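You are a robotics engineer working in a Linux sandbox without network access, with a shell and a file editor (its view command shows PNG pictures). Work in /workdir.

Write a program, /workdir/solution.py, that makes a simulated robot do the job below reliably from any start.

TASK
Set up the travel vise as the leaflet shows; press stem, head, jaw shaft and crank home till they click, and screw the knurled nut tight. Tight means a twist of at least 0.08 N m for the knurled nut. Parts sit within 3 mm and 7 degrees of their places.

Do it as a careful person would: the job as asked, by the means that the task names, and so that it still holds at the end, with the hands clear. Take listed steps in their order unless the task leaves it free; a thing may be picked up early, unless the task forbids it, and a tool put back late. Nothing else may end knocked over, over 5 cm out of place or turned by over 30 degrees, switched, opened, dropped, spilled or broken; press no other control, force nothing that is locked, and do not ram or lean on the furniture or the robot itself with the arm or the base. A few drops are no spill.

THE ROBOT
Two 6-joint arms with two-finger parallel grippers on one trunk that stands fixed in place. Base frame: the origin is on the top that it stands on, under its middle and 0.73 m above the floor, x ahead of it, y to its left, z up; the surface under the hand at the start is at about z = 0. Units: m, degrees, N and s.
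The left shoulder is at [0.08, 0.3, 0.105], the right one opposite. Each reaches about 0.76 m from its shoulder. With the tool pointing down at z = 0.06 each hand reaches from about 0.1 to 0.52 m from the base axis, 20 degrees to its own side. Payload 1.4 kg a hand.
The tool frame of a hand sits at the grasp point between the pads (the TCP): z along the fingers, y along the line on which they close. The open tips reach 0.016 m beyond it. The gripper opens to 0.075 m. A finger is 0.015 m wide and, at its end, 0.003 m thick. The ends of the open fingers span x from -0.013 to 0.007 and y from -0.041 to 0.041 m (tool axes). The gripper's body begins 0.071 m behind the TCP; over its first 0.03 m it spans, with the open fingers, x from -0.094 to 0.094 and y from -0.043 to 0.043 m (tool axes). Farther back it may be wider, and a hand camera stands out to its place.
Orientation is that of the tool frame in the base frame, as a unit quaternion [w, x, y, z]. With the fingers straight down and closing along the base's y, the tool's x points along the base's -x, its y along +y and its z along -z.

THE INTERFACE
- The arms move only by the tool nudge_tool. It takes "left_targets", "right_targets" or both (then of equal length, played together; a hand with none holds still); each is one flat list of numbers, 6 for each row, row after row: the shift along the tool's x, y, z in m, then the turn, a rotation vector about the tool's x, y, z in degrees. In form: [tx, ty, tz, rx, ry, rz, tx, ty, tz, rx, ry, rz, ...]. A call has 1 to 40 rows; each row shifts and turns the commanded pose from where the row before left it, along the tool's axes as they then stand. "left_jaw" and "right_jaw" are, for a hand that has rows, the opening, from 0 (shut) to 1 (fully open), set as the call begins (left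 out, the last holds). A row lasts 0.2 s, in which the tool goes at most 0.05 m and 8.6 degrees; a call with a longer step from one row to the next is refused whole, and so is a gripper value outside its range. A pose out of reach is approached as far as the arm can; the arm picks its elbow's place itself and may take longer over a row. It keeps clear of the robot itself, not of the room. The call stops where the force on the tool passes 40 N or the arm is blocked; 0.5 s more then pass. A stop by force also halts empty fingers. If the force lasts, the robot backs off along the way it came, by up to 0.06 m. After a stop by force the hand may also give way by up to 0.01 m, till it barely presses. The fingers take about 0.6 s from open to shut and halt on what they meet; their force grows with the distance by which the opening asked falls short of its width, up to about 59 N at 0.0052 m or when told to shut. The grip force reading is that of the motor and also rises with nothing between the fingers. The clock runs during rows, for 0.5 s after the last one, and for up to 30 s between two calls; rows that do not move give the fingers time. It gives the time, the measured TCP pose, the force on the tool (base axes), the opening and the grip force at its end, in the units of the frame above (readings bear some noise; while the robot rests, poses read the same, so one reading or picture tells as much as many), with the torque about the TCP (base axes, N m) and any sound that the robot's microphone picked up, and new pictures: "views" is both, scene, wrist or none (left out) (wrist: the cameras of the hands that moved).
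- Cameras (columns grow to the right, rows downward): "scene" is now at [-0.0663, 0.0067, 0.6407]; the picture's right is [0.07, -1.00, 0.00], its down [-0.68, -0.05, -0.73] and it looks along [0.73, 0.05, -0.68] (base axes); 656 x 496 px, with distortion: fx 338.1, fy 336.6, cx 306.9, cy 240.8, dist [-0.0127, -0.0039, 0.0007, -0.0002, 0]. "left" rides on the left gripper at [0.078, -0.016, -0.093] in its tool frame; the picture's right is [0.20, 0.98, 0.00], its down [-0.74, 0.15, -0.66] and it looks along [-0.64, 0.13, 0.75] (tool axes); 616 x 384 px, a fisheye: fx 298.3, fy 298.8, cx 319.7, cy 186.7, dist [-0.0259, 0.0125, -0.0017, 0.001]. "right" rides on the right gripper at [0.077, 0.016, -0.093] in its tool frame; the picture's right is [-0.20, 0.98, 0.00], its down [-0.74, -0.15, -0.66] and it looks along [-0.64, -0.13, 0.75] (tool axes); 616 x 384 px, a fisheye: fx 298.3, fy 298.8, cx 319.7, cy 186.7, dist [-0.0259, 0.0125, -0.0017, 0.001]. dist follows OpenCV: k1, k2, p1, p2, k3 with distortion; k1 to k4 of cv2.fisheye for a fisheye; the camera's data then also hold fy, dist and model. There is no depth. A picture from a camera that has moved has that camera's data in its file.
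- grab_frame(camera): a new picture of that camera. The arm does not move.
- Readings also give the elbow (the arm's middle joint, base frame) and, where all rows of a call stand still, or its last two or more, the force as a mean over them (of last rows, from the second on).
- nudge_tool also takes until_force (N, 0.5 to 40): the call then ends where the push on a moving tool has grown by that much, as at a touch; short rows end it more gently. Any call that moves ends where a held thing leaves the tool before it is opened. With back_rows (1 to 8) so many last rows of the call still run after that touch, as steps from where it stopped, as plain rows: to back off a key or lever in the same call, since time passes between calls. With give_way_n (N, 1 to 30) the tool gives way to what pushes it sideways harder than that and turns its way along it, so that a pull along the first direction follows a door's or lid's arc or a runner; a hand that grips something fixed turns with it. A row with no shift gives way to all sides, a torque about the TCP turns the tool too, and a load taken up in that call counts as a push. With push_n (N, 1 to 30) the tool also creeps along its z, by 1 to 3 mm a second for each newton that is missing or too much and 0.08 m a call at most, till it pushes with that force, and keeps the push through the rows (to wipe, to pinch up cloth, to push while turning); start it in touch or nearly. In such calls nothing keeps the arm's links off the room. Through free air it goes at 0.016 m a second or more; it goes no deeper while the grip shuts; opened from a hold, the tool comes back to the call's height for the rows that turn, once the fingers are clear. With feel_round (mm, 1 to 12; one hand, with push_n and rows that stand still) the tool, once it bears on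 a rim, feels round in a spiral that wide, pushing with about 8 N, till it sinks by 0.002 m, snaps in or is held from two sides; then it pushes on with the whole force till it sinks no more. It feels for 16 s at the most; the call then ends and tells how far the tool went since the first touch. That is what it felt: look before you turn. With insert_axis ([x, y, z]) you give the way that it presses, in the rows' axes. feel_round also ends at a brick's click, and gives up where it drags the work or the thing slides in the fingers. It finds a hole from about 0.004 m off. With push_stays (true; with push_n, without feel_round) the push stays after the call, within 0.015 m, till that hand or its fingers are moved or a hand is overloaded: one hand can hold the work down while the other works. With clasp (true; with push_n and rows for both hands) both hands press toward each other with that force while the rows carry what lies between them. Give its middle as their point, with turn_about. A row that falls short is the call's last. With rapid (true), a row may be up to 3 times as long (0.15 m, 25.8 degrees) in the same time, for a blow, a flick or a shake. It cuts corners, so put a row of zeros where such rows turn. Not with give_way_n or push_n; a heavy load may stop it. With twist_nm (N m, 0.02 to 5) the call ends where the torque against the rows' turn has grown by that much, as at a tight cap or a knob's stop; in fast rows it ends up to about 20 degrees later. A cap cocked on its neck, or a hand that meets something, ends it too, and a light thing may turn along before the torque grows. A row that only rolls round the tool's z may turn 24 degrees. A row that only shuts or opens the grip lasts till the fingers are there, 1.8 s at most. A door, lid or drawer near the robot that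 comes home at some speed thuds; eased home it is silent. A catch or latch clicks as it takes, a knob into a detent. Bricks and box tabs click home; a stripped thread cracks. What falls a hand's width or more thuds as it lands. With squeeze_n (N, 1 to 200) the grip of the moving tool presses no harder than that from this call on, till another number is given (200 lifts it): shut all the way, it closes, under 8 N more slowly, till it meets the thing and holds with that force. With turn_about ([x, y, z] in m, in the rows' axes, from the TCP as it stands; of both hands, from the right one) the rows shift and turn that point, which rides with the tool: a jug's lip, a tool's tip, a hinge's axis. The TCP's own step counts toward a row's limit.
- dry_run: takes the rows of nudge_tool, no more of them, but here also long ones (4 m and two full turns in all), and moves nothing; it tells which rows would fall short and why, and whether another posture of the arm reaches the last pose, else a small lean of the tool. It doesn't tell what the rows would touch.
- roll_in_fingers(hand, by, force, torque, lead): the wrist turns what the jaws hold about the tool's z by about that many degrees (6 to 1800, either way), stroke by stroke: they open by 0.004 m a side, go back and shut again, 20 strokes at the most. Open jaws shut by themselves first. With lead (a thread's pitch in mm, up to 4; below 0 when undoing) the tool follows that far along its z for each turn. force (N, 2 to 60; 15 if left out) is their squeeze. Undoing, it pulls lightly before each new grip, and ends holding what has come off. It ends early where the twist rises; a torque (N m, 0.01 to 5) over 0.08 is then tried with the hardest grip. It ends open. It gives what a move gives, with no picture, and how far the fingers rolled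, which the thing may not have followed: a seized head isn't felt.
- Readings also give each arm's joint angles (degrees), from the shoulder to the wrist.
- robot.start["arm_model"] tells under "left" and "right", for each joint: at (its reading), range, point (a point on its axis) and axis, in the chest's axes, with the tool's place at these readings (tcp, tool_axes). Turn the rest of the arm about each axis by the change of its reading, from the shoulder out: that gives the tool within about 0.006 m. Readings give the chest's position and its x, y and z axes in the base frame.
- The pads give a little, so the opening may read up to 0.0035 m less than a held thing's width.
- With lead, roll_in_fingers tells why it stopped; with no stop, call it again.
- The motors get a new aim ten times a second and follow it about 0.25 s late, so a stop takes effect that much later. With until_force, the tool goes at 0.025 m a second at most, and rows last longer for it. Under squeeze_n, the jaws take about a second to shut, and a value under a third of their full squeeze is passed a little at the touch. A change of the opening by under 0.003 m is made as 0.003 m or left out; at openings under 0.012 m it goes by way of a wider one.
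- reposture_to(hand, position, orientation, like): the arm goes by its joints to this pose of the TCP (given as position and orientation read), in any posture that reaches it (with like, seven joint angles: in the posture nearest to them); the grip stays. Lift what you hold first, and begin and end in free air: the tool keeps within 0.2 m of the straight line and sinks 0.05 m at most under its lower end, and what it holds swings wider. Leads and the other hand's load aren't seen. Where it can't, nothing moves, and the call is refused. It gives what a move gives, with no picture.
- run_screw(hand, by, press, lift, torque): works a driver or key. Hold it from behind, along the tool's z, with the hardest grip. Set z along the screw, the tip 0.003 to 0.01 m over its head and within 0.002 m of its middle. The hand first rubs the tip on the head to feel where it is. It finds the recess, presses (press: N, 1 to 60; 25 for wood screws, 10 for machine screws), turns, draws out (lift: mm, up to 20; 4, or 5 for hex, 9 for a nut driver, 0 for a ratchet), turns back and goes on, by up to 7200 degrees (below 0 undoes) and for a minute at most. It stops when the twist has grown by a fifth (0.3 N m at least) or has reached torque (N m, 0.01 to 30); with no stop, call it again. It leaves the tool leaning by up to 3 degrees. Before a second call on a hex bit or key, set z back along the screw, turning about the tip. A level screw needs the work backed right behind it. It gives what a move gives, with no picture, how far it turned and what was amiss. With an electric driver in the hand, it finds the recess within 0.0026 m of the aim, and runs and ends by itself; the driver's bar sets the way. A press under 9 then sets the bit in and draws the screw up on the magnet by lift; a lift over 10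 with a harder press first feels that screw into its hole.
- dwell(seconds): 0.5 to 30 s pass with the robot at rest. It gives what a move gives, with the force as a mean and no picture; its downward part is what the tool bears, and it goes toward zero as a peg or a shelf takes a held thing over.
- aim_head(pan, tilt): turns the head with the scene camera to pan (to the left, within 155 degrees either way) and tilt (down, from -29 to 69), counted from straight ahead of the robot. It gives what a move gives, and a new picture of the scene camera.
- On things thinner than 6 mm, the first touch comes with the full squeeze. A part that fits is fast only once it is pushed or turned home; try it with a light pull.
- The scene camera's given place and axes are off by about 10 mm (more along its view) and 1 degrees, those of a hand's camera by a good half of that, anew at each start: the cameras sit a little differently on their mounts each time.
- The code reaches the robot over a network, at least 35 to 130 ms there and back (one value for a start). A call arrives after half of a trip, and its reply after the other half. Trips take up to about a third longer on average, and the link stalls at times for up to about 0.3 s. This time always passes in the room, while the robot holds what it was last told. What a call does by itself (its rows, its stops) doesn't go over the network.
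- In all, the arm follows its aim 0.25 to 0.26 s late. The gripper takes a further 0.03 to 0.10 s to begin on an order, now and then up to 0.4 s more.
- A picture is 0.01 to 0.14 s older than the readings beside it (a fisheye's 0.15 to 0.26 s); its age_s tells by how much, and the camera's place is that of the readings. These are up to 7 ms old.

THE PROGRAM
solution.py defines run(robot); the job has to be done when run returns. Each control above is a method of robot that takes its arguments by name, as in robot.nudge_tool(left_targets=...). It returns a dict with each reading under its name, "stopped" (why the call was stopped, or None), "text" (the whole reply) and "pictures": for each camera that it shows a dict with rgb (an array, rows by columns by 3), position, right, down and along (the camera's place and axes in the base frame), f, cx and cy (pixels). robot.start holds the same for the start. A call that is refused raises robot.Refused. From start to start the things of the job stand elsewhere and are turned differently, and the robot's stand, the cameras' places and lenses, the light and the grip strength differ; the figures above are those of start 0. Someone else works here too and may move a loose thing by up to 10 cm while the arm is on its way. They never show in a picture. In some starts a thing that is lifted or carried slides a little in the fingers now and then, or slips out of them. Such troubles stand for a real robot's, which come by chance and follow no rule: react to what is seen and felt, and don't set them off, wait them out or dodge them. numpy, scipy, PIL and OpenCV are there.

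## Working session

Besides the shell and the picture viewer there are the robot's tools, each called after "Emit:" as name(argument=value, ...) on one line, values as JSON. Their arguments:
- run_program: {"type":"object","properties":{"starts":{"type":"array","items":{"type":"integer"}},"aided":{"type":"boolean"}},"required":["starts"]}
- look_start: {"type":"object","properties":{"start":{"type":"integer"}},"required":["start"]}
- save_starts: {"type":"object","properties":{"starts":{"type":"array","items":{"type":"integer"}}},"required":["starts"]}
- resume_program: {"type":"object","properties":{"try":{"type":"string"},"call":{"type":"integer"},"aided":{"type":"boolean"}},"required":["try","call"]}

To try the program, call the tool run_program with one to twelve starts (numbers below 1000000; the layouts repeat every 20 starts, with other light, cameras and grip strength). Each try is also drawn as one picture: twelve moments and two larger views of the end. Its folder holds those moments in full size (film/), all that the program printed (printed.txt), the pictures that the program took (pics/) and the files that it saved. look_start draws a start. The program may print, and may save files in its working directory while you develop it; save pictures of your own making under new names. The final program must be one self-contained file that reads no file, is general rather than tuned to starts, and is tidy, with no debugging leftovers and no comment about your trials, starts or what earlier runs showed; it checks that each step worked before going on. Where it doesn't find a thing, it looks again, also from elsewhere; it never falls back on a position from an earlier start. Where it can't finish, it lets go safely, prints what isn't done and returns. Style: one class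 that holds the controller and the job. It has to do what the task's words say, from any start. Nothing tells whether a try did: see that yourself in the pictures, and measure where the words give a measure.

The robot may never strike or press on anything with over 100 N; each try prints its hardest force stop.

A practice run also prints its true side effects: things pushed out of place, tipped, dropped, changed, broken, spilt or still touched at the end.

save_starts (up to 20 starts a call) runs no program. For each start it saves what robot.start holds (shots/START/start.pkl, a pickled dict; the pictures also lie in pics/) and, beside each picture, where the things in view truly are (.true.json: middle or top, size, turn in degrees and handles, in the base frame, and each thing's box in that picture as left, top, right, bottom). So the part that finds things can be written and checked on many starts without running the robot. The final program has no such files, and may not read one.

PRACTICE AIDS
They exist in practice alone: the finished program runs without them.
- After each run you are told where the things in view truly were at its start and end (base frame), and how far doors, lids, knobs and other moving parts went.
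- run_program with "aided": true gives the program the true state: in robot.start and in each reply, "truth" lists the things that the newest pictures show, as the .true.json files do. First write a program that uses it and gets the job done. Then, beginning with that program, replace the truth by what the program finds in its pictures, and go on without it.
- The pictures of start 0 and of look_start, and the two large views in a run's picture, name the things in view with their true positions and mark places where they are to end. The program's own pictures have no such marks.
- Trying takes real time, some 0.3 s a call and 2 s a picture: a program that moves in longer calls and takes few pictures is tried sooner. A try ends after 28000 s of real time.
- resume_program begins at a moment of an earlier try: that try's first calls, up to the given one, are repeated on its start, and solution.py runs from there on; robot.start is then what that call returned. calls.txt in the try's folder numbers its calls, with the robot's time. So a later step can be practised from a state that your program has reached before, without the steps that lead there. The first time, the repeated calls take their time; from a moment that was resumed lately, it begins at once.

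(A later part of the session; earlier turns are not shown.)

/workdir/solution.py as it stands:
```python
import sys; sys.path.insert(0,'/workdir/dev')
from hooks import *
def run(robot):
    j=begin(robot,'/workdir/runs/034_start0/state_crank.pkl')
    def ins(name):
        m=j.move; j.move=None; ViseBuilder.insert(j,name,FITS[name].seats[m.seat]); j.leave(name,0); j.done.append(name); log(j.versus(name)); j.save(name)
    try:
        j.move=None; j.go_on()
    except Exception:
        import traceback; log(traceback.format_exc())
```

```bash
cd /workdir; ls; wc -l src/*.py; cat dev/full.sh; cat dev/hooks.py; cat dev/last.sh
```

```text
dev
pics
runs
shots
solution.py
src
start0
v
   184 src/a_geom.py
    86 src/b_models.py
   260 src/c_vision.py
    60 src/d_arm.py
   142 src/e_find.py
   106 src/f_grips.py
   508 src/g_class.py
   177 src/h_plan.py
   467 src/i_act.py
    91 src/j_job.py
     4 src/z_run.py
  2085 total
#!/bin/bash
cat > /workdir/solution.py <<'F'
import sys; sys.path.insert(0,'/workdir/dev')
from hooks import *
def run(robot):
    try: begin(robot).build()
    except Exception:
        import traceback; log(traceback.format_exc())
F
"""dev wrappers: logging, overlays, checkpoints"""
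exec(open("/workdir/dev/env.py").read())
import os
def fmt(t): return np.round(np.asarray(t)*np.r_[[57.3]*3,[1000]*3],1).tolist()
LOG=[None]
def log(*a):
    if LOG[0] is None: LOG[0]=open('log.txt','a')
    print(*a,file=LOG[0],flush=True)
class Spy:
    def __init__(s,r,n=0): s.r=r; s.n=n; s.start=r.start; s.Refused=r.Refused; s.truth=r.start.get('truth'); s.t=0
    def __getattr__(s,k):
        f=getattr(s.r,k)
        def g(**kw):
            rep=f(**kw)
            if k!='dry_run' or True: s.n+=1
            if rep.get('truth') and rep.get('pictures'): s.truth=rep['truth']
            s.t=rep.get('t',s.t); s.last=rep
            extra=[l for l in rep['text'].split('\n') if any(w in l.lower() for w in('sound','click','thud','reach','stopp','slip','roll','crack','heard','left the'))]
            if extra or rep.get('stopped'): log('   #',s.n,k,rep.get('stopped'),' | '.join(extra)[:400])
            return rep
        return g
class Dev(ViseBuilder):
    npic=0
    def picture(s,c):
        v=super().picture(c); v.n=s.robot.n; s.dump(f'p{v.n:03d}',(c,s.robot.last['pictures'][c])); return v
    def absorb(s,name,eye,fit):
        s.fits=getattr(s,'fits',{}); tw=to_twist(inverse(s.world(name))@s.world(eye)@fit.place); s.fits[name]=f"{name[:4]} {quality(fit)*100:.0f}"; b=inverse(s.world(eye))@s.world(name)@shift(s.shape(name).middle if name not in HANDS else 0*X)
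        super().absorb(name,eye,fit); g=gap(b,inverse(s.world(eye))@s.world(name)@shift(s.shape(name).middle if name not in HANDS else 0*X))
        if g[0]>.0005 or g[1]>.7: s.fits[name]+=f' d{g[0]*1000:.1f},{g[1]:.1f}'
    def snap(s,view,camera,tag=''):
        im=cv2.resize(gam(view.rgb[...,::-1],.8),None,fx=2,fy=2,interpolation=cv2.INTER_CUBIC); back=inverse(s.world(EYES[camera]))
        for n in s.bodies():
            o=outline(view,s.shape(n),back@s.world(n),s.screens(camera,n)); st=getattr(view,'seen',{}).get(n)
            for p in o.pixels: cv2.circle(im,tuple(np.rint((p*2+.5)*16).astype(int)),10,{True:(0,255,0),False:(0,0,255),None:(255,0,255)}[st],-1,cv2.LINE_AA,4)
        if view.fisheye: im=im[::-1,::-1]
        cv2.imwrite(f'o{s.robot.n:03d}_{camera}{tag}.jpg',im)
    def look(s,camera,*a,**k):
        s.fits={}; t=time.time(); v=super().look(camera,*a,**k)
        log(' look',s.robot.n,camera[0],'; '.join(s.fits.values()),'MISS' if False in v.seen.values() else '',[n for n,x in v.seen.items() if x is False] or ''); s.snap(v,camera); return v
    def spot(s,view,camera,name,*a,**k):
        s.fits={}; t=time.time(); r=super().spot(view,camera,name,*a,**k)
        log(' spot',s.robot.n,camera,name,r,s.fits.get(name),s.versus(name),f'{time.time()-t:.1f}s')
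        if name=='nut' or camera!='scene': s.snap(view,camera,'s')
        return r
    def versus(s,name):
        if name not in s.things: return ''
        W=s.world(name); c=carry(W,MODELS[name].middle)*1000; out=f'at {np.round(c,1).tolist()} yaw {heading(W):.1f}'
        for t in s.robot.truth or []:
            if t['name']==TRUE.get(name): out+=f" err {np.round(c-np.array(t['centre'])*1000,1).tolist()} tyaw {t['yaw']} tilt {t['tilt']}"
        return out
    def route(s,hand,goal,*o):
        t=time.time(); p=super().route(hand,goal,*o)
        if p is None or time.time()-t>2: log(' route',hand,p and len(p),f'{time.time()-t:.1f}s')
        return p
    def report(s,name,seat,depth,tag=''):
        d=s.depth(name,seat); f=FITS[name]; a=s.offset(name,seat); a=a[np.abs(f.way)<.5]; r=to_twist(inverse(s.world(f.parent)@seat)@s.world(name))[:3]/DEG
        log(f'  {s.robot.n} {tag} at {d*1000:.1f} side {np.round(a*1000,1).tolist()} rot {np.round(r,1).tolist()}')
    trace=None
    def push(s,hand,tool,force,*a):
        super().push(hand,tool,force,*a)
        if s.trace: s.trace.append(f'{s.depth(*s.trace[0])*1000:.1f}'+(f'/{np.linalg.norm(force):.0f}N' if np.linalg.norm(force)>.4 else ''))
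    def traced(s,f,name,seat,*a):
        s.trace=[(name,seat)]
        try: return f(name,seat,*a)
        finally:
            t=s.trace[1:]; s.trace=None; s.report(name,seat,0,f.__name__+' '+' '.join(t if len(t)<14 or f.__name__=='press' else t[:3]+['..']+t[-9:]))
    def feed(s,*a): return s.traced(super().feed,*a)
    def seek(s,*a): return s.traced(super().seek,*a)
    def press(s,*a): return s.traced(super().press,*a)
    def plan(s,name,*a):
        t=time.time(); m=super().plan(name,*a); T=s.world(name)@GRIPS[name].poses[m.grip]
        log('PLAN',name,m.hand,'grip',m.grip,'seat',m.seat,f'cost {m.cost:.1f} open {m.opening*1000:.0f} q',np.round(angles_for(s.arms[m.hand].base,T)/DEG).tolist(),'->',np.round(angles_for(s.arms[m.hand].base,m.place@GRIPS[name].poses[m.grip])/DEG).tolist(),np.round(m.place[:3,3]*1000).tolist(),f'{time.time()-t:.1f}s'); return m
    def set_jaw(s,hand,o,**k):
        n=s.held(hand); super().set_jaw(hand,o,**k)
        if o==0 and not getattr(s,'quiet',0): log(' jaw',s.robot.n,hand,f'{o*1000:.0f} -> {s.arms[hand].opening*1000:.1f}',s.now[hand+'_grasp_force'])
    def settle(s,hand,tool,*a,**k):
        n=s.robot.n; super().settle(hand,tool,*a,**k); m=to_twist(inverse(tool)@s.world(hand))
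        if np.linalg.norm(m[3:])>0.002: log(' settle',n,s.robot.n,fmt(m))
    def dump(s,tag,extra=None):
        d={k:v for k,v in s.__dict__.items() if k!='robot'}; d['now']={k:v for k,v in s.now.items() if k!='pictures'}; d['extra']=extra
        for a in s.arms.values(): a.lens=Record(**{k:getattr(a.lens,k) for k in('focal','centre','dist','fisheye','size')}) if s.robot.n>2 else a.lens
        pickle.dump((s.robot.n,d),open(f'state_{tag}.pkl','wb'))
    def save(s,tag):
        s.dump(tag); log('== checkpoint',tag,'call',s.robot.n,'t',s.robot.t,'offs',[np.round(a.offset/DEG,1).tolist() for a in s.arms.values()])
    def swing(s,seat,angle,depth,force=0):
        T=super().swing(seat,angle,depth,force); a=s.arms[s.things['nut'].parent]; tw=to_twist(inverse(tool_at(a.base,a.q))@tool_at(a.base,a.aim))[:3]
        s.__dict__.setdefault('sw',[]).append((angle,T,-(tool_at(a.base,a.q)[:3,:3]@tw)[2]/DEG,s.depth('nut',seat)*1000)); return T
    def start_thread(s,seat):
        s.sw=[]; r=super().start_thread(seat); log('  thread',r,' '.join(f'{a}:{d:.1f}' for a,T,L,d in s.sw)); return r
    def screw(s,seat):
        s.sw=[]; s.quiet=True
        try: return super().screw(seat)
        finally:
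            s.quiet=False; w=np.array(s.sw+[(0,0,0,0)]); pickle.dump(w,open('screw.pkl','wb')); w=w[:-1]; f=w[w[:,0]>w[:,0].min()] if len(w) else w
            if len(f): log(f'  screw {len(f)} steps range {w[:,0].min()}..{w[:,0].max()} T {np.median(f[:,1]):.3f}+-{f[:-7,1].std():.3f} first {np.round(f[:8,1]*100)} last {np.round(f[-9:,1]*100)} L {np.median(f[:,2]):.2f}+-{f[:-7,2].std():.2f} {np.round(f[-9:,2],1)}')
    def leave(s,name,depth):
        r=super().leave(name,depth); s.report(name,FITS[name].seats[0],0,f'left {r}'); return r
    def insert(s,name,seat):
        s.save(name+'held'); return super().insert(name,seat)
    def attempt(s,action,*a,**k):
        def act(*a):
            try: return action(*a)
            except (RuntimeError,s.robot.Refused) as e:
                import traceback; log('TROUBLE',s.robot.n,e,' < '.join(f.name for f in traceback.extract_tb(e.__traceback__)[:0:-1])); s.save(f't{s.robot.n}'); raise
        r=super().attempt(act,*a,**k); n=a[0] if a else action.__name__
        log('STEP',n,r,s.versus(n if a else 'pedestal'))
        if r: 
            s.done.append(n) if a else s.done.append('pedestal') if n=='set_pedestal' else 0
            s.save(n); s.done.pop() if a or n=='set_pedestal' else 0
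        return r
    def recover(s):
        try: super().recover()
        except (RuntimeError,s.robot.Refused) as e:
            import traceback; log('TROUBLE in recover',s.robot.n,e,' < '.join(f.name for f in traceback.extract_tb(e.__traceback__)[:0:-1])); raise
    def go_on(s):
        for name in ('pedestal',*FITS):
            if name in s.done: continue
            if not (s.attempt(s.mount,name) if name in FITS else s.attempt(s.set_pedestal)): break
            s.done.append(name)
        s.attempt(s.clear_hands,tries=3)
def begin(robot,state=None):
    if state is None: return Dev(Spy(robot))
    n,d=pickle.load(open(state,'rb')); j=Dev.__new__(Dev); j.__dict__.update(d); j.robot=Spy(robot,n)
    for k,v in dict(helper=None,steady_aim=None,move=None,clicked=set(),penalties={n:np.zeros((2,len(g.poses))) for n,g in GRIPS.items()}).items(): j.__dict__.setdefault(k,v)
    for h,a in j.arms.items():
        a.__dict__.setdefault('trail',[])
        if not hasattr(a,'lens'): a.lens=view_of(pickle.load(open('/workdir/shots/0/start.pkl','rb'))['pictures'][h])
    return j

def replay(run,n):
    """offline: state and view at picture n"""
    f=glob.glob(f'/workdir/runs/{run}*/state_p{n:03d}.pkl')[0]; os.chdir('/workdir/v'); LOG[0]=sys.stdout
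    j=begin(Record(start={},Refused=Exception),f); return j,j.extra[0],view_of(j.extra[1])
#!/bin/bash
cd /workdir/runs; d=$(ls -d * | tail -1); echo $d $(date +%H:%M); grep -v "^ spot 2 scene" $d/log.txt | cut -c1-${1:-260}
```

```bash
cd /workdir; cat src/a_geom.py src/b_models.py
```

```text
"""Sets up the travel vise as its leaflet shows.

Every part has a model of convex solids. The models are fitted to the edges and colours of the pictures, and
one Kalman filter holds the parts' poses together with the errors of the joints and of the cameras' mounts.
Grips and paths are planned against the same models. Lengths are in metres; the models are given in mm.
"""
import itertools
import re
from types import SimpleNamespace as Record

import cv2
import numpy as np
from scipy.spatial import ConvexHull, KDTree
from scipy.spatial.distance import cdist
from scipy.spatial.transform import Rotation

MM = 0.001
DEG = np.pi / 180
X, Y, Z = np.eye(3)


# ---------------------------------------------------------------- poses

def unit(v):
    return v / (np.linalg.norm(v, axis=-1, keepdims=True) + 1e-12)


def pose(rotation=np.eye(3), position=(0, 0, 0)):
    m = np.eye(4)
    m[:3, :3], m[:3, 3] = rotation, position
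    return m


def shift(vector):
    return pose(position=vector)


def turn(axis, degrees):
    return pose(cv2.Rodrigues(np.asarray(axis, float) * degrees * DEG)[0])


def inverse(m):
    return pose(m[:3, :3].T, -m[:3, :3].T @ m[:3, 3])


def carry(m, points):
    return points @ m[:3, :3].T + m[:3, 3]


def from_twist(twist):
    """The pose of a twist: a rotation vector, then a shift."""
    return pose(cv2.Rodrigues(np.array(twist[:3], float))[0], twist[3:])


def to_twist(m):
    return np.r_[Rotation.from_matrix(m[:3, :3]).as_rotvec(), m[:3, 3]]


def skew(v):
    return np.array([[0, -v[2], v[1]], [v[2], 0, -v[0]], [-v[1], v[0], 0.0]])


def adjoint(m):
    """Takes a small twist from the frame m into the frame in which m is given."""
    a = np.zeros((6, 6))
    a[:3, :3] = a[3:, 3:] = m[:3, :3]
    a[3:, :3] = skew(m[:3, 3]) @ m[:3, :3]
    return a


def spread(degrees, millimetres):
    """The covariance of a twist."""
    return np.diag(np.r_[np.ones(3) * degrees * DEG, np.ones(3) * millimetres * MM] ** 2)


def gap(a, b):
    """How far two poses are apart, in metres and degrees."""
    twist = to_twist(inverse(a) @ b)
    return np.linalg.norm(twist[3:]), np.linalg.norm(twist[:3]) / DEG


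def heading(m):
    return np.arctan2(m[1, 0], m[0, 0]) / DEG


# ---------------------------------------------------------------- models

COLOURS = DARK, BRASS, RED, BLUE, STEEL, WHITE, BROWN = range(7)


def solid(points, colour):
    """The convex hull of points (mm), with its faces and edges."""
    points = np.asarray(points, float) * MM
    hull = ConvexHull(points)
    normals = hull.equations[:, :3]
    edges = []
    for i, corners in enumerate(hull.simplices):
        for k, j in enumerate(hull.neighbors[i]):
            if j > i and normals[i] @ normals[j] < 0.9995:
                edges.append((*points[np.delete(corners, k)], normals[i], normals[j]))
    _, first = np.unique(np.round(hull.equations, 5) + 0.0, axis=0, return_index=True)
    corners = points[hull.vertices]
    middle = (corners.min(0) + corners.max(0)) / 2
    return Record(planes=hull.equations[first], corners=corners, edges=edges, colour=colour, middle=middle,
                  radius=np.linalg.norm(corners - middle, axis=1).max(),
                  triangles=points[hull.simplices], normals=normals)


def box(xs, ys, zs, colour):
    return solid(list(itertools.product(xs, ys, zs)), colour)


def ring(axis, at, radius, centre=(0, 0, 0), sides=28):
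    """The corners (mm) of a circle about a coordinate axis; of a square, if it has four sides."""
    angles = (np.arange(sides) + 0.5) * 2 * np.pi / sides
    radius = radius * (np.sqrt(2) if sides == 4 else 1.003)
    flat = np.c_[np.full(sides, at), radius * np.cos(angles), radius * np.sin(angles)]
    return np.roll(flat, int(np.argmax(axis)), axis=1) + centre


def turned(axis, profile, colour, centre=(0, 0, 0), sides=28):
    """A solid of revolution from (place along the axis, radius) pairs."""
    return solid(np.vstack([ring(axis, at, radius, centre, sides) for at, radius in profile]), colour)


def model(solids, holes=()):
    """Points along the edges and on the faces of a thing. A hole is its rim, its outward normal and its colour."""
    rows = []

    def add_edge(a, b, left, right, colour, kind):
        length = np.linalg.norm(b - a)
        count = int(np.ceil(length / np.clip(length / 14, 1.3 * MM, 6 * MM)))
        for t in (np.arange(count) + 0.5) / count:
            rows.append(np.r_[a + t * (b - a), (b - a) / length, left, right, length / count, colour, kind])

    for s in solids:
        for a, b, left, right in s.edges:
            add_edge(a, b, left, right, s.colour, left @ right < 0.8)
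    for rim, normal, colour in holes:
        for a, b in zip(rim * MM, np.roll(rim, 1, axis=0) * MM):
            add_edge(a, b, normal, normal, colour, 2)
    edges = np.array(rows)
    edges = edges[depth_in(solids, edges[:, :3]) < 0.1 * MM]
    triangles = np.vstack([s.triangles for s in solids])
    area = np.linalg.norm(np.cross(triangles[:, 1] - triangles[:, 0], triangles[:, 2] - triangles[:, 0]), axis=1)
    random = np.random.default_rng(0)
    chosen = np.searchsorted(np.cumsum(area), (np.arange(500) + 0.5) / 500 * area.sum())
    spots = np.einsum('nk,nkd->nd', random.dirichlet([1.5] * 3, len(chosen)), triangles[chosen])
    normals = np.vstack([s.normals for s in solids])[chosen]
    colours = np.concatenate([np.full(len(s.triangles), s.colour) for s in solids])[chosen]
    bare = depth_in(solids, spots + 0.3 * MM * normals) < 0
    for rim, normal, _ in holes:
        bare &= np.linalg.norm(spots - rim.mean(0) * MM, axis=1) > np.linalg.norm(rim[0] - rim.mean(0)) * MM
    corners = np.vstack([s.corners for s in solids])
    middle = (corners.min(0) + corners.max(0)) / 2
    return Record(solids=solids, points=edges[:, :3], tangents=edges[:, 3:6], left=edges[:, 6:9],
                  right=edges[:, 9:12], lengths=edges[:, 12], colours=edges[:, 13].astype(int),
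                  kinds=edges[:, 14].astype(int), spots=spots[bare], spot_normals=normals[bare],
                  spot_colours=colours[bare], corners=corners, middle=middle,
                  radius=np.linalg.norm(corners - middle, axis=1).max())


def depth_in(solids, points):
    """How deep points lie in the solids; negative outside."""
    return np.max([-(points @ s.planes[:, :3].T + s.planes[:, 3]).max(-1) for s in solids], axis=0)


def blocked(solids, eye, points, grow=-0.15 * MM):
    """Which of the lines from the eye to the points pass through a solid."""
    hit = np.zeros(len(points), bool)
    rays = points - eye
    lengths = np.linalg.norm(rays, axis=1)
    for s in solids:
        along = np.clip(rays @ (s.middle - eye) / lengths ** 2, 0, 1)
        near = np.nonzero(~hit & (np.linalg.norm(eye + along[:, None] * rays - s.middle, axis=1)
                                  < s.radius + abs(grow)))[0]
        if len(near):
            rate = rays[near] @ s.planes[:, :3].T + 1e-12
            t = (grow - s.planes[:, :3] @ eye - s.planes[:, 3]) / rate
            enter, leave = np.where(rate < 0, t, 0).max(1), np.where(rate > 0, t, 1).min(1)
            hit[near] = np.maximum(enter, 0) < np.minimum(leave, 1)
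    return hit


def collar(colour):
    return turned(Z, [(0, 11), (13, 11)], colour, sides=4)


def bar(start, end, colour):
    """The arm of a collar between two points (x, y)."""
    start, end = np.array(start, float), np.array(end, float)
    side = unit(end - start)[::-1] * [4, -4]
    return solid([(*(p + k * side), z) for p in (start, end) for k in (1, -1) for z in (0, 4)], colour)


def wire(start, end):
    return solid(np.vstack([ring(Z, p[2], 1.5, (p[0], p[1], 0), 6) for p in (start, end)]), STEEL)


def square_hole(at, normal, colour):
    return ring(Z, at, 5.3, sides=4), normal, colour


MODELS = {
    'pedestal': model([box((-30, 100), (-45, 45), (0, 8.5), DARK), turned(Z, [(8.5, 15.3), (32, 13)], DARK)],
                      [square_hole(32, Z, DARK)]),
    'stem': model([turned(Z, [(0, 3.8), (2, 5), (86, 5)], STEEL, sides=4),
                   turned(Z, [(86, 5), (94, 5)], RED, sides=4),
                   turned(Z, [(94, 5), (110, 5), (112, 3.8)], STEEL, sides=4)]),
    'sleeve': model([turned(Z, [(0, 10.1), (0.9, 11), (35.1, 11), (36, 10.1)], BRASS)],
                    [square_hole(36, Z, BRASS), square_hole(0, -Z, BRASS)]),
    'rest': model([collar(RED), bar((11, 0), (138, 0), RED), wire((135, 0, 4), (135, 0, 33.5)),
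                   wire((135, 0, 33.5), (135, 11, 44)), wire((135, 0, 33.5), (135, -11, 44))],
                  [square_hole(13, Z, RED), square_hole(0, -Z, RED)]),
    'screen': model([collar(BLUE), bar((8, 4.1), (95, 46.2), BLUE), box((62, 122), (44.5, 48.1), (0, 65.2), WHITE)],
                    [square_hole(13, Z, BLUE), square_hole(0, -Z, BLUE)]),
    'head': model([solid([(x, a * y, b * z) for x in (-19, 19) for y, z in ((11, 6.7), (6.7, 10.3))
                          for a in (1, -1) for b in (1, -1)], DARK),
                   box((-10.9, 10.9), (-10.9, 10.9), (-27.8, -10.3), DARK), turned(X, [(19, 9.7), (22, 9.7)], BRASS),
                   turned(Z, [(10.3, 2.5), (18.2, 2.5)], STEEL, sides=14)],
                  [(ring(X, -19, 5.1), -X, DARK), (ring(X, 22, 5.1), X, BRASS), square_hole(-27.8, -Z, DARK)]),
    'shaft': model([turned(X, [(-51.3, 3.8), (-48.5, 4.9), (0, 4.9)], STEEL), turned(X, [(0, 9), (6.8, 9)], STEEL),
                    turned(X, [(6.8, 7), (27.8, 7)], STEEL), turned(X, [(27.8, 9), (41.5, 9)], BRASS),
                    turned(X, [(41.5, 5.6), (54, 5), (69.7, 1.5)], DARK)]),
    'crank': model([turned(X, [(-13.8, 10), (0, 10)], BRASS), box((-5.8, 0), (-5, 5), (-37.8, -8), BRASS),
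                    turned(X, [(-23.8, 6), (-5.8, 6)], BROWN, centre=(0, 0, -32))], [(ring(X, 0, 5), X, BRASS)]),
    'nut': model([turned(Z, [(0, 9), (13.7, 9)], BRASS)], [(ring(Z, 0, 3), -Z, BRASS)]),
    'holder': model([box((-23, 23), (-16, 16), (-4, -2), WHITE), box((-11, 11), (-11, 11), (-2, 16), WHITE)]),
    'cradle': model([box((-45, 43.5), (-14, 14), (-24, -21), WHITE), box((-38, -32), (-8.3, 8.3), (-21, 0), WHITE),
                     box((32, 38), (-12.4, 12.4), (-21, 0), WHITE)]),
    'leaflet': model([solid([(x, y, z) for y in (-210, 210) for x, z in ((0, 1), (134, 265), (137, 263), (3, 0))],
                            WHITE)]),
}


def finger(side):
    """The finger on one side of the tool's y axis, with its pad at y = 0."""
    def section(z, far, inner, outer):
        return [(x, side * y, z) for x in (7.3, far) for y in (inner, outer)]
    knuckle, root = section(-9.6, -27.1, 0.9, 7.4), section(-45, -60.2, 3.4, 21.8)
    return [solid(section(16, -3.2, 0.1, 2.8) + section(11.2, -8.5, 0.1, 3.7) + knuckle, DARK),
            solid(knuckle + root, DARK), solid(root + section(-53, -76, 3.4, 25) + section(-61.2, -90, 3.4, 25), DARK)]


def open_fingers(opening):
    """A model of both fingers with only those edges that stand free against the room."""
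    shape = model([solid((s.corners + side * Y * opening / 2) / MM, DARK) for side in (1, -1) for s in finger(side)[:2]])
    shape.kinds[:] = 0
    shape.lengths[shape.points[:, 2] < -44.5 * MM] = 0
    return shape


def links(side):
    """The solids of an arm, for each frame of its chain."""
    return {0: [turned(Z, [(0, 48), (145, 55)], DARK, sides=8)],
            1: [box((-38, 38), (-40, 40), (0, 300), WHITE)],
            2: [box((-95, 40), (-55, 55), (-40, 80), DARK), box((-90, -30), (-32, 32), (80, 275), WHITE)],
            3: [box((-88, 30), (-36, 36), (-32, 32), DARK), box((-88, -35), (-32, 32), (32, 104), DARK)],
            6: [box((-94, 9), (-46, 46), (-88, -61), DARK),
                turned(Z, [(-196, 32), (-88, 32)], DARK, centre=(-44, 0, 0), sides=8),
                box((58, 96), (16 * side - 18, 16 * side + 18), (-118, -75), DARK),
                box((-15, 60), (16 * side - 16, 16 * side + 16), (-125, -103), DARK)]}


FINGERS = {side: finger(side) for side in (1, -1)}
LINKS = {'left': links(-1), 'right': links(1)}
MAST = [turned(Z, [(0, 62), (25, 62)], DARK, sides=8),
        solid(np.vstack([ring(Z, 0, 32, sides=4), ring(Z, 520, 30, (-100, 0, 0), 4)]), DARK)]
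```

```bash
cd /workdir; cat src/c_vision.py src/d_arm.py
```

```text
# ---------------------------------------------------------------- pictures

ORIENTATIONS = 8
BLURS = (1.0, 2.2, 4.5, 9.0)


def view_of(picture):
    """A picture with its lens, the camera's pose as it is read, and its edges."""
    rgb = picture['rgb'].astype(np.float32)
    axes = Rotation.from_matrix(np.array([picture['right'], picture['down'], picture['along']]).T).as_matrix()
    plain = cv2.morphologyEx(cv2.GaussianBlur(rgb, (0, 0), 0.7), cv2.MORPH_OPEN, np.ones((3, 3), np.uint8))
    return Record(rgb=rgb, read=pose(axes, picture['position']), focal=np.array([picture['f'], picture['fy']]),
                  centre=np.array([picture['cx'], picture['cy']]), dist=np.array(picture['dist']),
                  fisheye=picture['model'] == 'fisheye', size=np.array(rgb.shape[1::-1]), maps={},
                  slopes=[cv2.Sobel(plain, -1, dx, 1 - dx, scale=0.125) for dx in (1, 0)],
                  light=cv2.GaussianBlur(plain.mean(2), (0, 0), 2) + 40)


def project(view, points):
    """The pixels of points in the camera's frame."""
    k = view.dist
    radial = np.hypot(points[..., 0], points[..., 1]) + 1e-12
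    if view.fisheye:
        angle = np.arctan2(radial, points[..., 2])
        flat = points[..., :2] * (angle * np.polyval([k[3], k[2], k[1], k[0], 1], angle ** 2) / radial)[..., None]
    else:
        flat = points[..., :2] / np.maximum(points[..., 2:], radial[..., None] / 2)
        square = (flat ** 2).sum(-1, keepdims=True)
        lean = k[3:1:-1]
        flat = flat * (np.polyval([k[4], k[1], k[0], 1], square) + 2 * (flat @ lean)[..., None]) + square * lean
    return flat * view.focal + view.centre


def rays_of(view, pixels):
    """The directions, in the camera's frame, in which pixels look."""
    def direction(flat):
        radial = np.linalg.norm(flat, axis=-1, keepdims=True) + 1e-9
        angle = radial if view.fisheye else np.arctan(radial)
        return np.concatenate([flat / radial * np.sin(angle), np.cos(angle)], axis=-1)
    flat = (pixels - view.centre) / view.focal
    for _ in range(4):
        flat = flat + (pixels - project(view, direction(flat))) / view.focal
    return direction(flat)


def in_picture(view, points):
    pixels = project(view, points)
    return ((pixels > 4) & (pixels < view.size - 5)).all(-1) & (unit(points)[..., 2] > 0.55)


def sample(image, pixels):
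    grid = pixels.astype(np.float32).reshape(len(pixels), -1, 2)
    values = cv2.remap(image, grid, None, cv2.INTER_LINEAR, borderMode=cv2.BORDER_REPLICATE)
    return values.reshape(pixels.shape[:-1] + image.shape[2:])


def ramp(values, zero, one):
    return np.clip((values - zero) / (one - zero), 0, 1)


def colour_maps(view):
    """For each colour of the models, how well each pixel fits it."""
    smooth = np.log(cv2.GaussianBlur(view.rgb, (0, 0), 0.8) + 6)
    red, blue = smooth[..., 0] - smooth[..., 1], smooth[..., 2] - smooth[..., 1]
    level = smooth.mean(2)
    level = level - np.percentile(level[::4, ::4], 70)
    grey = ramp(np.hypot(red, blue), 0.38, 0.22)
    return np.array([grey * ramp(level, -0.2, -0.45),
                     ramp(-blue - red, 0.12, 0.28) * ramp(red, -0.15, -0.05) * ramp(red + 0.4 * blue, 0.35, 0.2),
                     ramp(red + 0.7 * blue, 0.25, 0.45),
                     ramp(blue - red, 0.45, 0.7) * ramp(blue, 0.15, 0.3),
                     grey * ramp(level, -0.9, -0.4),
                     grey * ramp(level, -0.4, -0.1),
                     ramp(red, 0.15, 0.25) * ramp(red, 0.8, 0.6)])


def edge_evidence(across, along, light):
    """How much the slopes across and along a line speak for an edge there, from 0 to 1."""
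    strength = np.maximum(across - along, 0) / light ** 2
    return strength / (strength + 0.04 ** 2)


def maps_of(view, level):
    """Edge evidence by orientation, and the colour maps, both widened for a search at this level."""
    if level not in view.maps:
        if level == 0:
            gx, gy = view.slopes
            xx, xy, yy = ((a * b).sum(2) for a, b in ((gx, gx), (gx, gy), (gy, gy)))
            edges = []
            for angle in np.arange(ORIENTATIONS) * np.pi / ORIENTATIONS:
                c, s = np.float32(np.cos(angle)), np.float32(np.sin(angle))
                across = c * c * xx + 2 * c * s * xy + s * s * yy
                edges.append(edge_evidence(across, 2 * (xx + yy - across), view.light))
            view.maps[0] = np.concatenate([edges, colour_maps(view)]).astype(np.float32)
        else:
            size = 2 * int(BLURS[level] * 0.5) + 1
            view.maps[level] = np.array([
                cv2.GaussianBlur(cv2.dilate(m, np.ones((size, size), np.uint8)) if i < ORIENTATIONS else m,
                                 (0, 0), BLURS[level] * 0.5) for i, m in enumerate(maps_of(view, 0))])
    return view.maps[level]


def pixel_motion(view, place, points):
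    """The pixels of a thing's points, and how they move with a twist of the thing."""
    seen = carry(place, points)
    pixels = project(view, seen)
    by_shift = np.stack([(project(view, seen + 1e-5 * place[:3, i]) - pixels) / 1e-5 for i in range(3)], -1)
    return pixels, np.concatenate([np.cross(points[:, None], by_shift), by_shift], -1)


def screen_of(solids, place, margin):
    """Solids at a place in the camera's frame, as something that hides what lies behind it."""
    middles = carry(place, np.array([s.middle for s in solids]))
    sines = (np.array([s.radius for s in solids]) + margin) / np.linalg.norm(middles, axis=1)
    return Record(solids=solids, back=inverse(place), margin=margin, toward=unit(middles),
                  cosines=np.where(sines < 1, np.sqrt(np.abs(1 - sines ** 2)), -1))


def hidden(points, others):
    """Which points in the camera's frame lie behind one of the screens."""
    hit, rays = np.zeros(len(points), bool), unit(points)
    for other in others:
        ahead = (rays @ other.toward.T > other.cosines).any(0)
        if ahead.any():
            hit |= blocked(itertools.compress(other.solids, ahead), other.back[:3, 3], carry(other.back, points),
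                           other.margin)
    return hit


def outline(view, shape, place, others=()):
    """The edges and face spots of a thing that the camera sees, and their share of all that face it."""
    eye = inverse(place)[:3, 3]

    toward = unit(eye - shape.points)
    left, right = (toward * shape.left).sum(1), (toward * shape.right).sum(1)
    rim = left * right <= 0
    index = np.nonzero(rim | ((shape.kinds > 0) & (np.minimum(left, right) > 0.15)))[0]
    facing = (unit(eye - shape.spots) * shape.spot_normals).sum(1)
    spots = np.nonzero(facing > 0.2)[0]
    both = np.vstack([shape.points[index], shape.spots[spots]])
    bare = ~blocked(shape.solids, eye, both)
    visible = bare & in_picture(view, carry(place, both)) & ~hidden(carry(place, both), others)
    index, spots = index[visible[:len(index)]], spots[visible[len(index):]]
    points = shape.points[index]
    pixels, motion = pixel_motion(view, place, points)
    tangents = np.einsum('nij,nj->ni', motion[:, :, 3:], shape.tangents[index])
    lengths = np.linalg.norm(tangents, axis=1) * shape.lengths[index]
    normals = unit(tangents[:, ::-1] * [1, -1])
    outward = unit(np.cross(toward[index], shape.tangents[index]))
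    outward *= np.sign((outward * (shape.left + shape.right)[index]).sum(1, keepdims=True) + 1e-9)
    normals *= np.sign(np.einsum('ni,nij,nj->n', normals, motion[:, :, 3:], outward))[:, None]
    beside = points + outward * np.linalg.norm(eye - points, axis=1, keepdims=True) * 2 / view.focal[0]
    outer = rim[index] & ~blocked(shape.solids, eye, eye + 3 * (beside - eye), 0)
    return Record(points=points, pixels=pixels, motion=motion, normals=normals, lengths=lengths, outer=outer,
                  weights=lengths * np.where(outer | (shape.kinds[index] == 2), 1, 0.35), index=index,
                  colours=shape.colours[index], spots=shape.spots[spots], spot_colours=shape.spot_colours[spots],
                  spot_weights=facing[spots], share=visible.sum() / max(bare.sum(), 1))


def probes(view, seen, place, count):
    """Where to read the maps to score a fit: pixels, their motion, the maps' numbers and weights."""
    def spaced(weights, number):
        return np.searchsorted(np.cumsum(weights), (np.arange(number) + 0.5) / number * weights.sum())
    e = spaced(seen.weights, count)
    angle = np.arctan2(seen.normals[e, 1], seen.normals[e, 0])
    groups = [(seen.pixels[e], seen.motion[e], np.rint(angle / np.pi * ORIENTATIONS).astype(int) % ORIENTATIONS, 0.6)]
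    if len(seen.spots):
        shares = np.bincount(seen.spot_colours, seen.spot_weights)[seen.spot_colours]
        s = spaced(seen.spot_weights / np.sqrt(shares), count // 2)
        groups.append((*pixel_motion(view, place, seen.spots[s]), ORIENTATIONS + seen.spot_colours[s], 0.4))
    distinct = seen.lengths * (seen.outer & (seen.colours < STEEL))
    if distinct.any():
        o = spaced(distinct, count // 2)
        groups.append((seen.pixels[o] + 3.5 * seen.normals[o], seen.motion[o], ORIENTATIONS + seen.colours[o], -0.2))
    pixels, motion, layers = (np.concatenate([g[i] for g in groups]) for i in range(3))
    return pixels, motion, layers, np.concatenate([np.full(len(g[0]), g[3] / len(g[0])) for g in groups])


def scores(view, level, probe, twists):
    pixels, motion, layers, weights = probe
    moved = (twists @ motion.reshape(-1, 6).T).astype(np.float32) + (pixels.ravel() + 0.5).astype(np.float32)
    u, v = (np.clip(moved[:, i::2].astype(np.int32), 0, view.size[i] - 1) for i in range(2))
    return maps_of(view, level).ravel()[(layers * view.size[1] + v) * view.size[0] + u] @ weights


def search(view, shape, place, covariance, others=(), particles=1200):
    """The best scoring twist within the covariance, by a swarm that narrows from coarse to fine."""
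    seen = outline(view, shape, place, others)
    if seen.lengths.sum() < 15:
        return np.zeros(6), -1.0
    probe = probes(view, seen, place, 100)
    random = np.random.default_rng(0)
    root = np.linalg.cholesky(covariance)
    effect = probe[1].reshape(-1, 6) @ root
    gains, axes = np.linalg.eigh(effect.T @ effect / len(effect))
    first = min(np.searchsorted(BLURS, np.sqrt(gains[-1]) / 3), len(BLURS) - 1)
    swarm = random.normal(size=(2 * particles, 6)) * 1.2
    swarm[0] = 0
    for level in [first] + [k for k in range(first, -1, -1) for _ in range(2)]:
        value = scores(view, level, probe, swarm @ root.T) - 0.004 * (swarm ** 2).sum(1)
        best = swarm[np.argsort(-value)[:particles // 20]]
        steps = random.normal(size=(particles, 6)) / np.sqrt(3 + np.abs(gains) / (0.6 * BLURS[level]) ** 2) @ axes.T
        swarm = np.vstack([best, best[random.integers(len(best), size=particles)] + steps])
    return root @ best[0], value.max()


def refine(view, shape, prior, covariance, twist, others=()):
    """Fits the edges to a fraction of a pixel. Gives the pose, its information matrix and its score."""
    stiffness = np.zeros((7, 7))
    stiffness[:6, :6], stiffness[6, 6] = np.linalg.inv(covariance), 1 / 0.3 ** 2
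    place, swell = prior @ from_twist(twist), 0.0
    for reach in (3.5, 2.5, 2.0, 1.5):
        seen = outline(view, shape, place, others)
        if seen.lengths.sum() < 15:
            return None
        offsets = np.arange(-reach - 0.5, reach + 0.6, 0.5)
        line = seen.pixels[:, None] + offsets[:, None] * seen.normals[:, None]
        gx, gy = (sample(g, line) for g in view.slopes)
        across = ((gx * seen.normals[:, :1, None] + gy * seen.normals[:, 1:, None]) ** 2).sum(2)
        along = (gx ** 2 + gy ** 2).sum(2) - across
        slope = np.sqrt(across)
        peaks = (slope[:, 1:-1] >= slope[:, :-2]) & (slope[:, 1:-1] > slope[:, 2:])
        peak = 1 + np.argmax(peaks * slope[:, 1:-1] * np.exp(-(offsets[1:-1] / reach) ** 2), axis=1)
        n = np.arange(len(peak))
        before, top, after = (slope[n, peak + i] for i in (-1, 0, 1))
        found = offsets[peak] + np.clip(0.25 * (after - before) / np.maximum(2 * top - before - after, 1e-6), -0.5, 0.5)
        trust = peaks.any(1) * edge_evidence(across[n, peak], 2 * along[n, peak], sample(view.light, seen.pixels))
        rows = np.c_[np.einsum('ni,nij->nj', seen.normals, seen.motion), seen.outer]
        weights = trust * seen.weights / max(6, seen.weights.sum() / 50) / 0.35 ** 2
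        state = np.r_[to_twist(inverse(prior) @ place), 0]
        step = np.r_[np.zeros(6), swell]
        for _ in range(4):
            robust = weights / (1 + ((found - rows @ step) / (0.35 * reach)) ** 2) ** 2
            information = rows.T @ (rows * robust[:, None])
            step = np.linalg.solve(information + stiffness, rows.T @ (robust * found) - stiffness @ state)
        pull = rows.T @ (robust * (found - rows @ step))
        place, swell = place @ from_twist(step[:6]), step[6]
    share = information[:6, 6] / (information[6, 6] + stiffness[6, 6])
    misses = found - rows @ step
    matched = trust * np.exp(-(misses / 1.2) ** 2)
    colour = scores(view, 0, probes(view, seen, place, 160), step[None, :6])[0]
    return Record(place=place, information=information[:6, :6] - np.outer(share, information[6, :6]), pull=pull[:6],
                  edges=matched @ seen.weights / seen.weights.sum(), score=colour, length=seen.weights.sum(),
                  seen=seen, misses=misses, trust=trust)


def match(view, shape, prior, covariance, others=(), particles=600):
    """Searches and refines; a weak fit that lies far from the prior is searched once more from there."""
    fit = refine(view, shape, prior, covariance, search(view, shape, prior, covariance, others, particles)[0], others)
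    if 0.4 < quality(fit) < 0.78 and np.greater(gap(prior, fit.place), (2 * MM, 2)).any():
        twist = search(view, shape, fit.place, covariance / 3, others, particles)[0]
        twist = to_twist(inverse(prior) @ fit.place @ from_twist(twist))
        fit = max(fit, refine(view, shape, prior, covariance, twist, others), key=quality)
    return fit


def quality(fit):
    return -1.0 if fit is None else (fit.edges + fit.score) / 2


# ---------------------------------------------------------------- arms

HANDS = ('left', 'right')
JOINTS = [0, 1, 3, 4, 5, 6]
SHOULDER, UPPER_ARM, FOREARM, WRIST = np.array([(20, 0, 105.1), (0, 0, 264), (-60, 0, 245), (0, 0, 73.9)]) * MM
TIP = np.array([44.1, 0, 166.4]) * MM
STIFFNESS = np.array([80, 80, 80, 10, 10, 10.0])


def rotations(axis, angles):
    k = skew(axis)
    angles = np.asarray(angles)[..., None, None]
    return np.eye(3) + np.sin(angles) * k + (1 - np.cos(angles)) * (k @ k)


def chain(base, q):
    """The frames of the six joints and of the tool. The angles may be stacked."""
    frames = np.zeros(q.shape[:-1] + (7, 4, 4))
    rotation, position = np.eye(3), base
    links = zip((0 * X, SHOULDER, UPPER_ARM, FOREARM, WRIST, 0 * X), (Z, Y, Y, Y, X, Z))
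    for i, (link, axis) in enumerate(links):
        position = position + rotation @ link
        rotation = rotation @ rotations(axis, q[..., i] - (i == 4) * np.pi / 2)
        frames[..., i, :3, :3], frames[..., i, :3, 3] = rotation, position
    frames[..., 6, :3, :3], frames[..., 6, :3, 3] = rotation, position + rotation @ TIP
    frames[..., 3, 3] = 1
    return frames


def tool_at(base, q):
    return chain(base, q)[..., 6, :, :]


def angles_for(base, tool):
    """The joint angles that bring the tool to a pose; the elbow is straight where that is too far away."""
    wrist = tool[..., :3, 3] - tool[..., :3, :3] @ TIP - base
    swing = np.arctan2(wrist[..., 1], wrist[..., 0])
    r = rotations(Z, -swing) @ tool[..., :3, :3]
    pitch = np.arctan2(r[..., 0, 2], r[..., 2, 2]) % (2 * np.pi)
    out = np.hypot(wrist[..., 0], wrist[..., 1]) - SHOULDER[0] - WRIST[2] * np.sin(pitch)
    up = wrist[..., 2] - SHOULDER[2] - WRIST[2] * np.cos(pitch)
    a, b = UPPER_ARM[2], np.linalg.norm(FOREARM)
    bend = np.arccos(np.clip((out ** 2 + up ** 2 - a * a - b * b) / (2 * a * b), -1, 1))
    shoulder = np.arctan2(out, up) - np.arctan2(b * np.sin(bend), a + b * np.cos(bend))
    elbow = bend - np.arctan2(FOREARM[0], FOREARM[2])
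    return np.stack([swing, shoulder, elbow, pitch - shoulder - elbow, np.arccos(np.clip(r[..., 1, 2], -1, 1)),
                     np.arctan2(r[..., 1, 0], r[..., 1, 1])], -1)


def jacobian(base, q):
    """The twist of the tool in the base frame for each joint."""
    frames = chain(base, q)[:6]
    axes = np.array([frame[:3, :3] @ axis for frame, axis in zip(frames, (Z, Y, Y, Y, X, Z))])
    return np.c_[axes, np.cross(frames[:, :3, 3], axes)].T


def other_hand(hand):
    return HANDS[hand == 'left']
```

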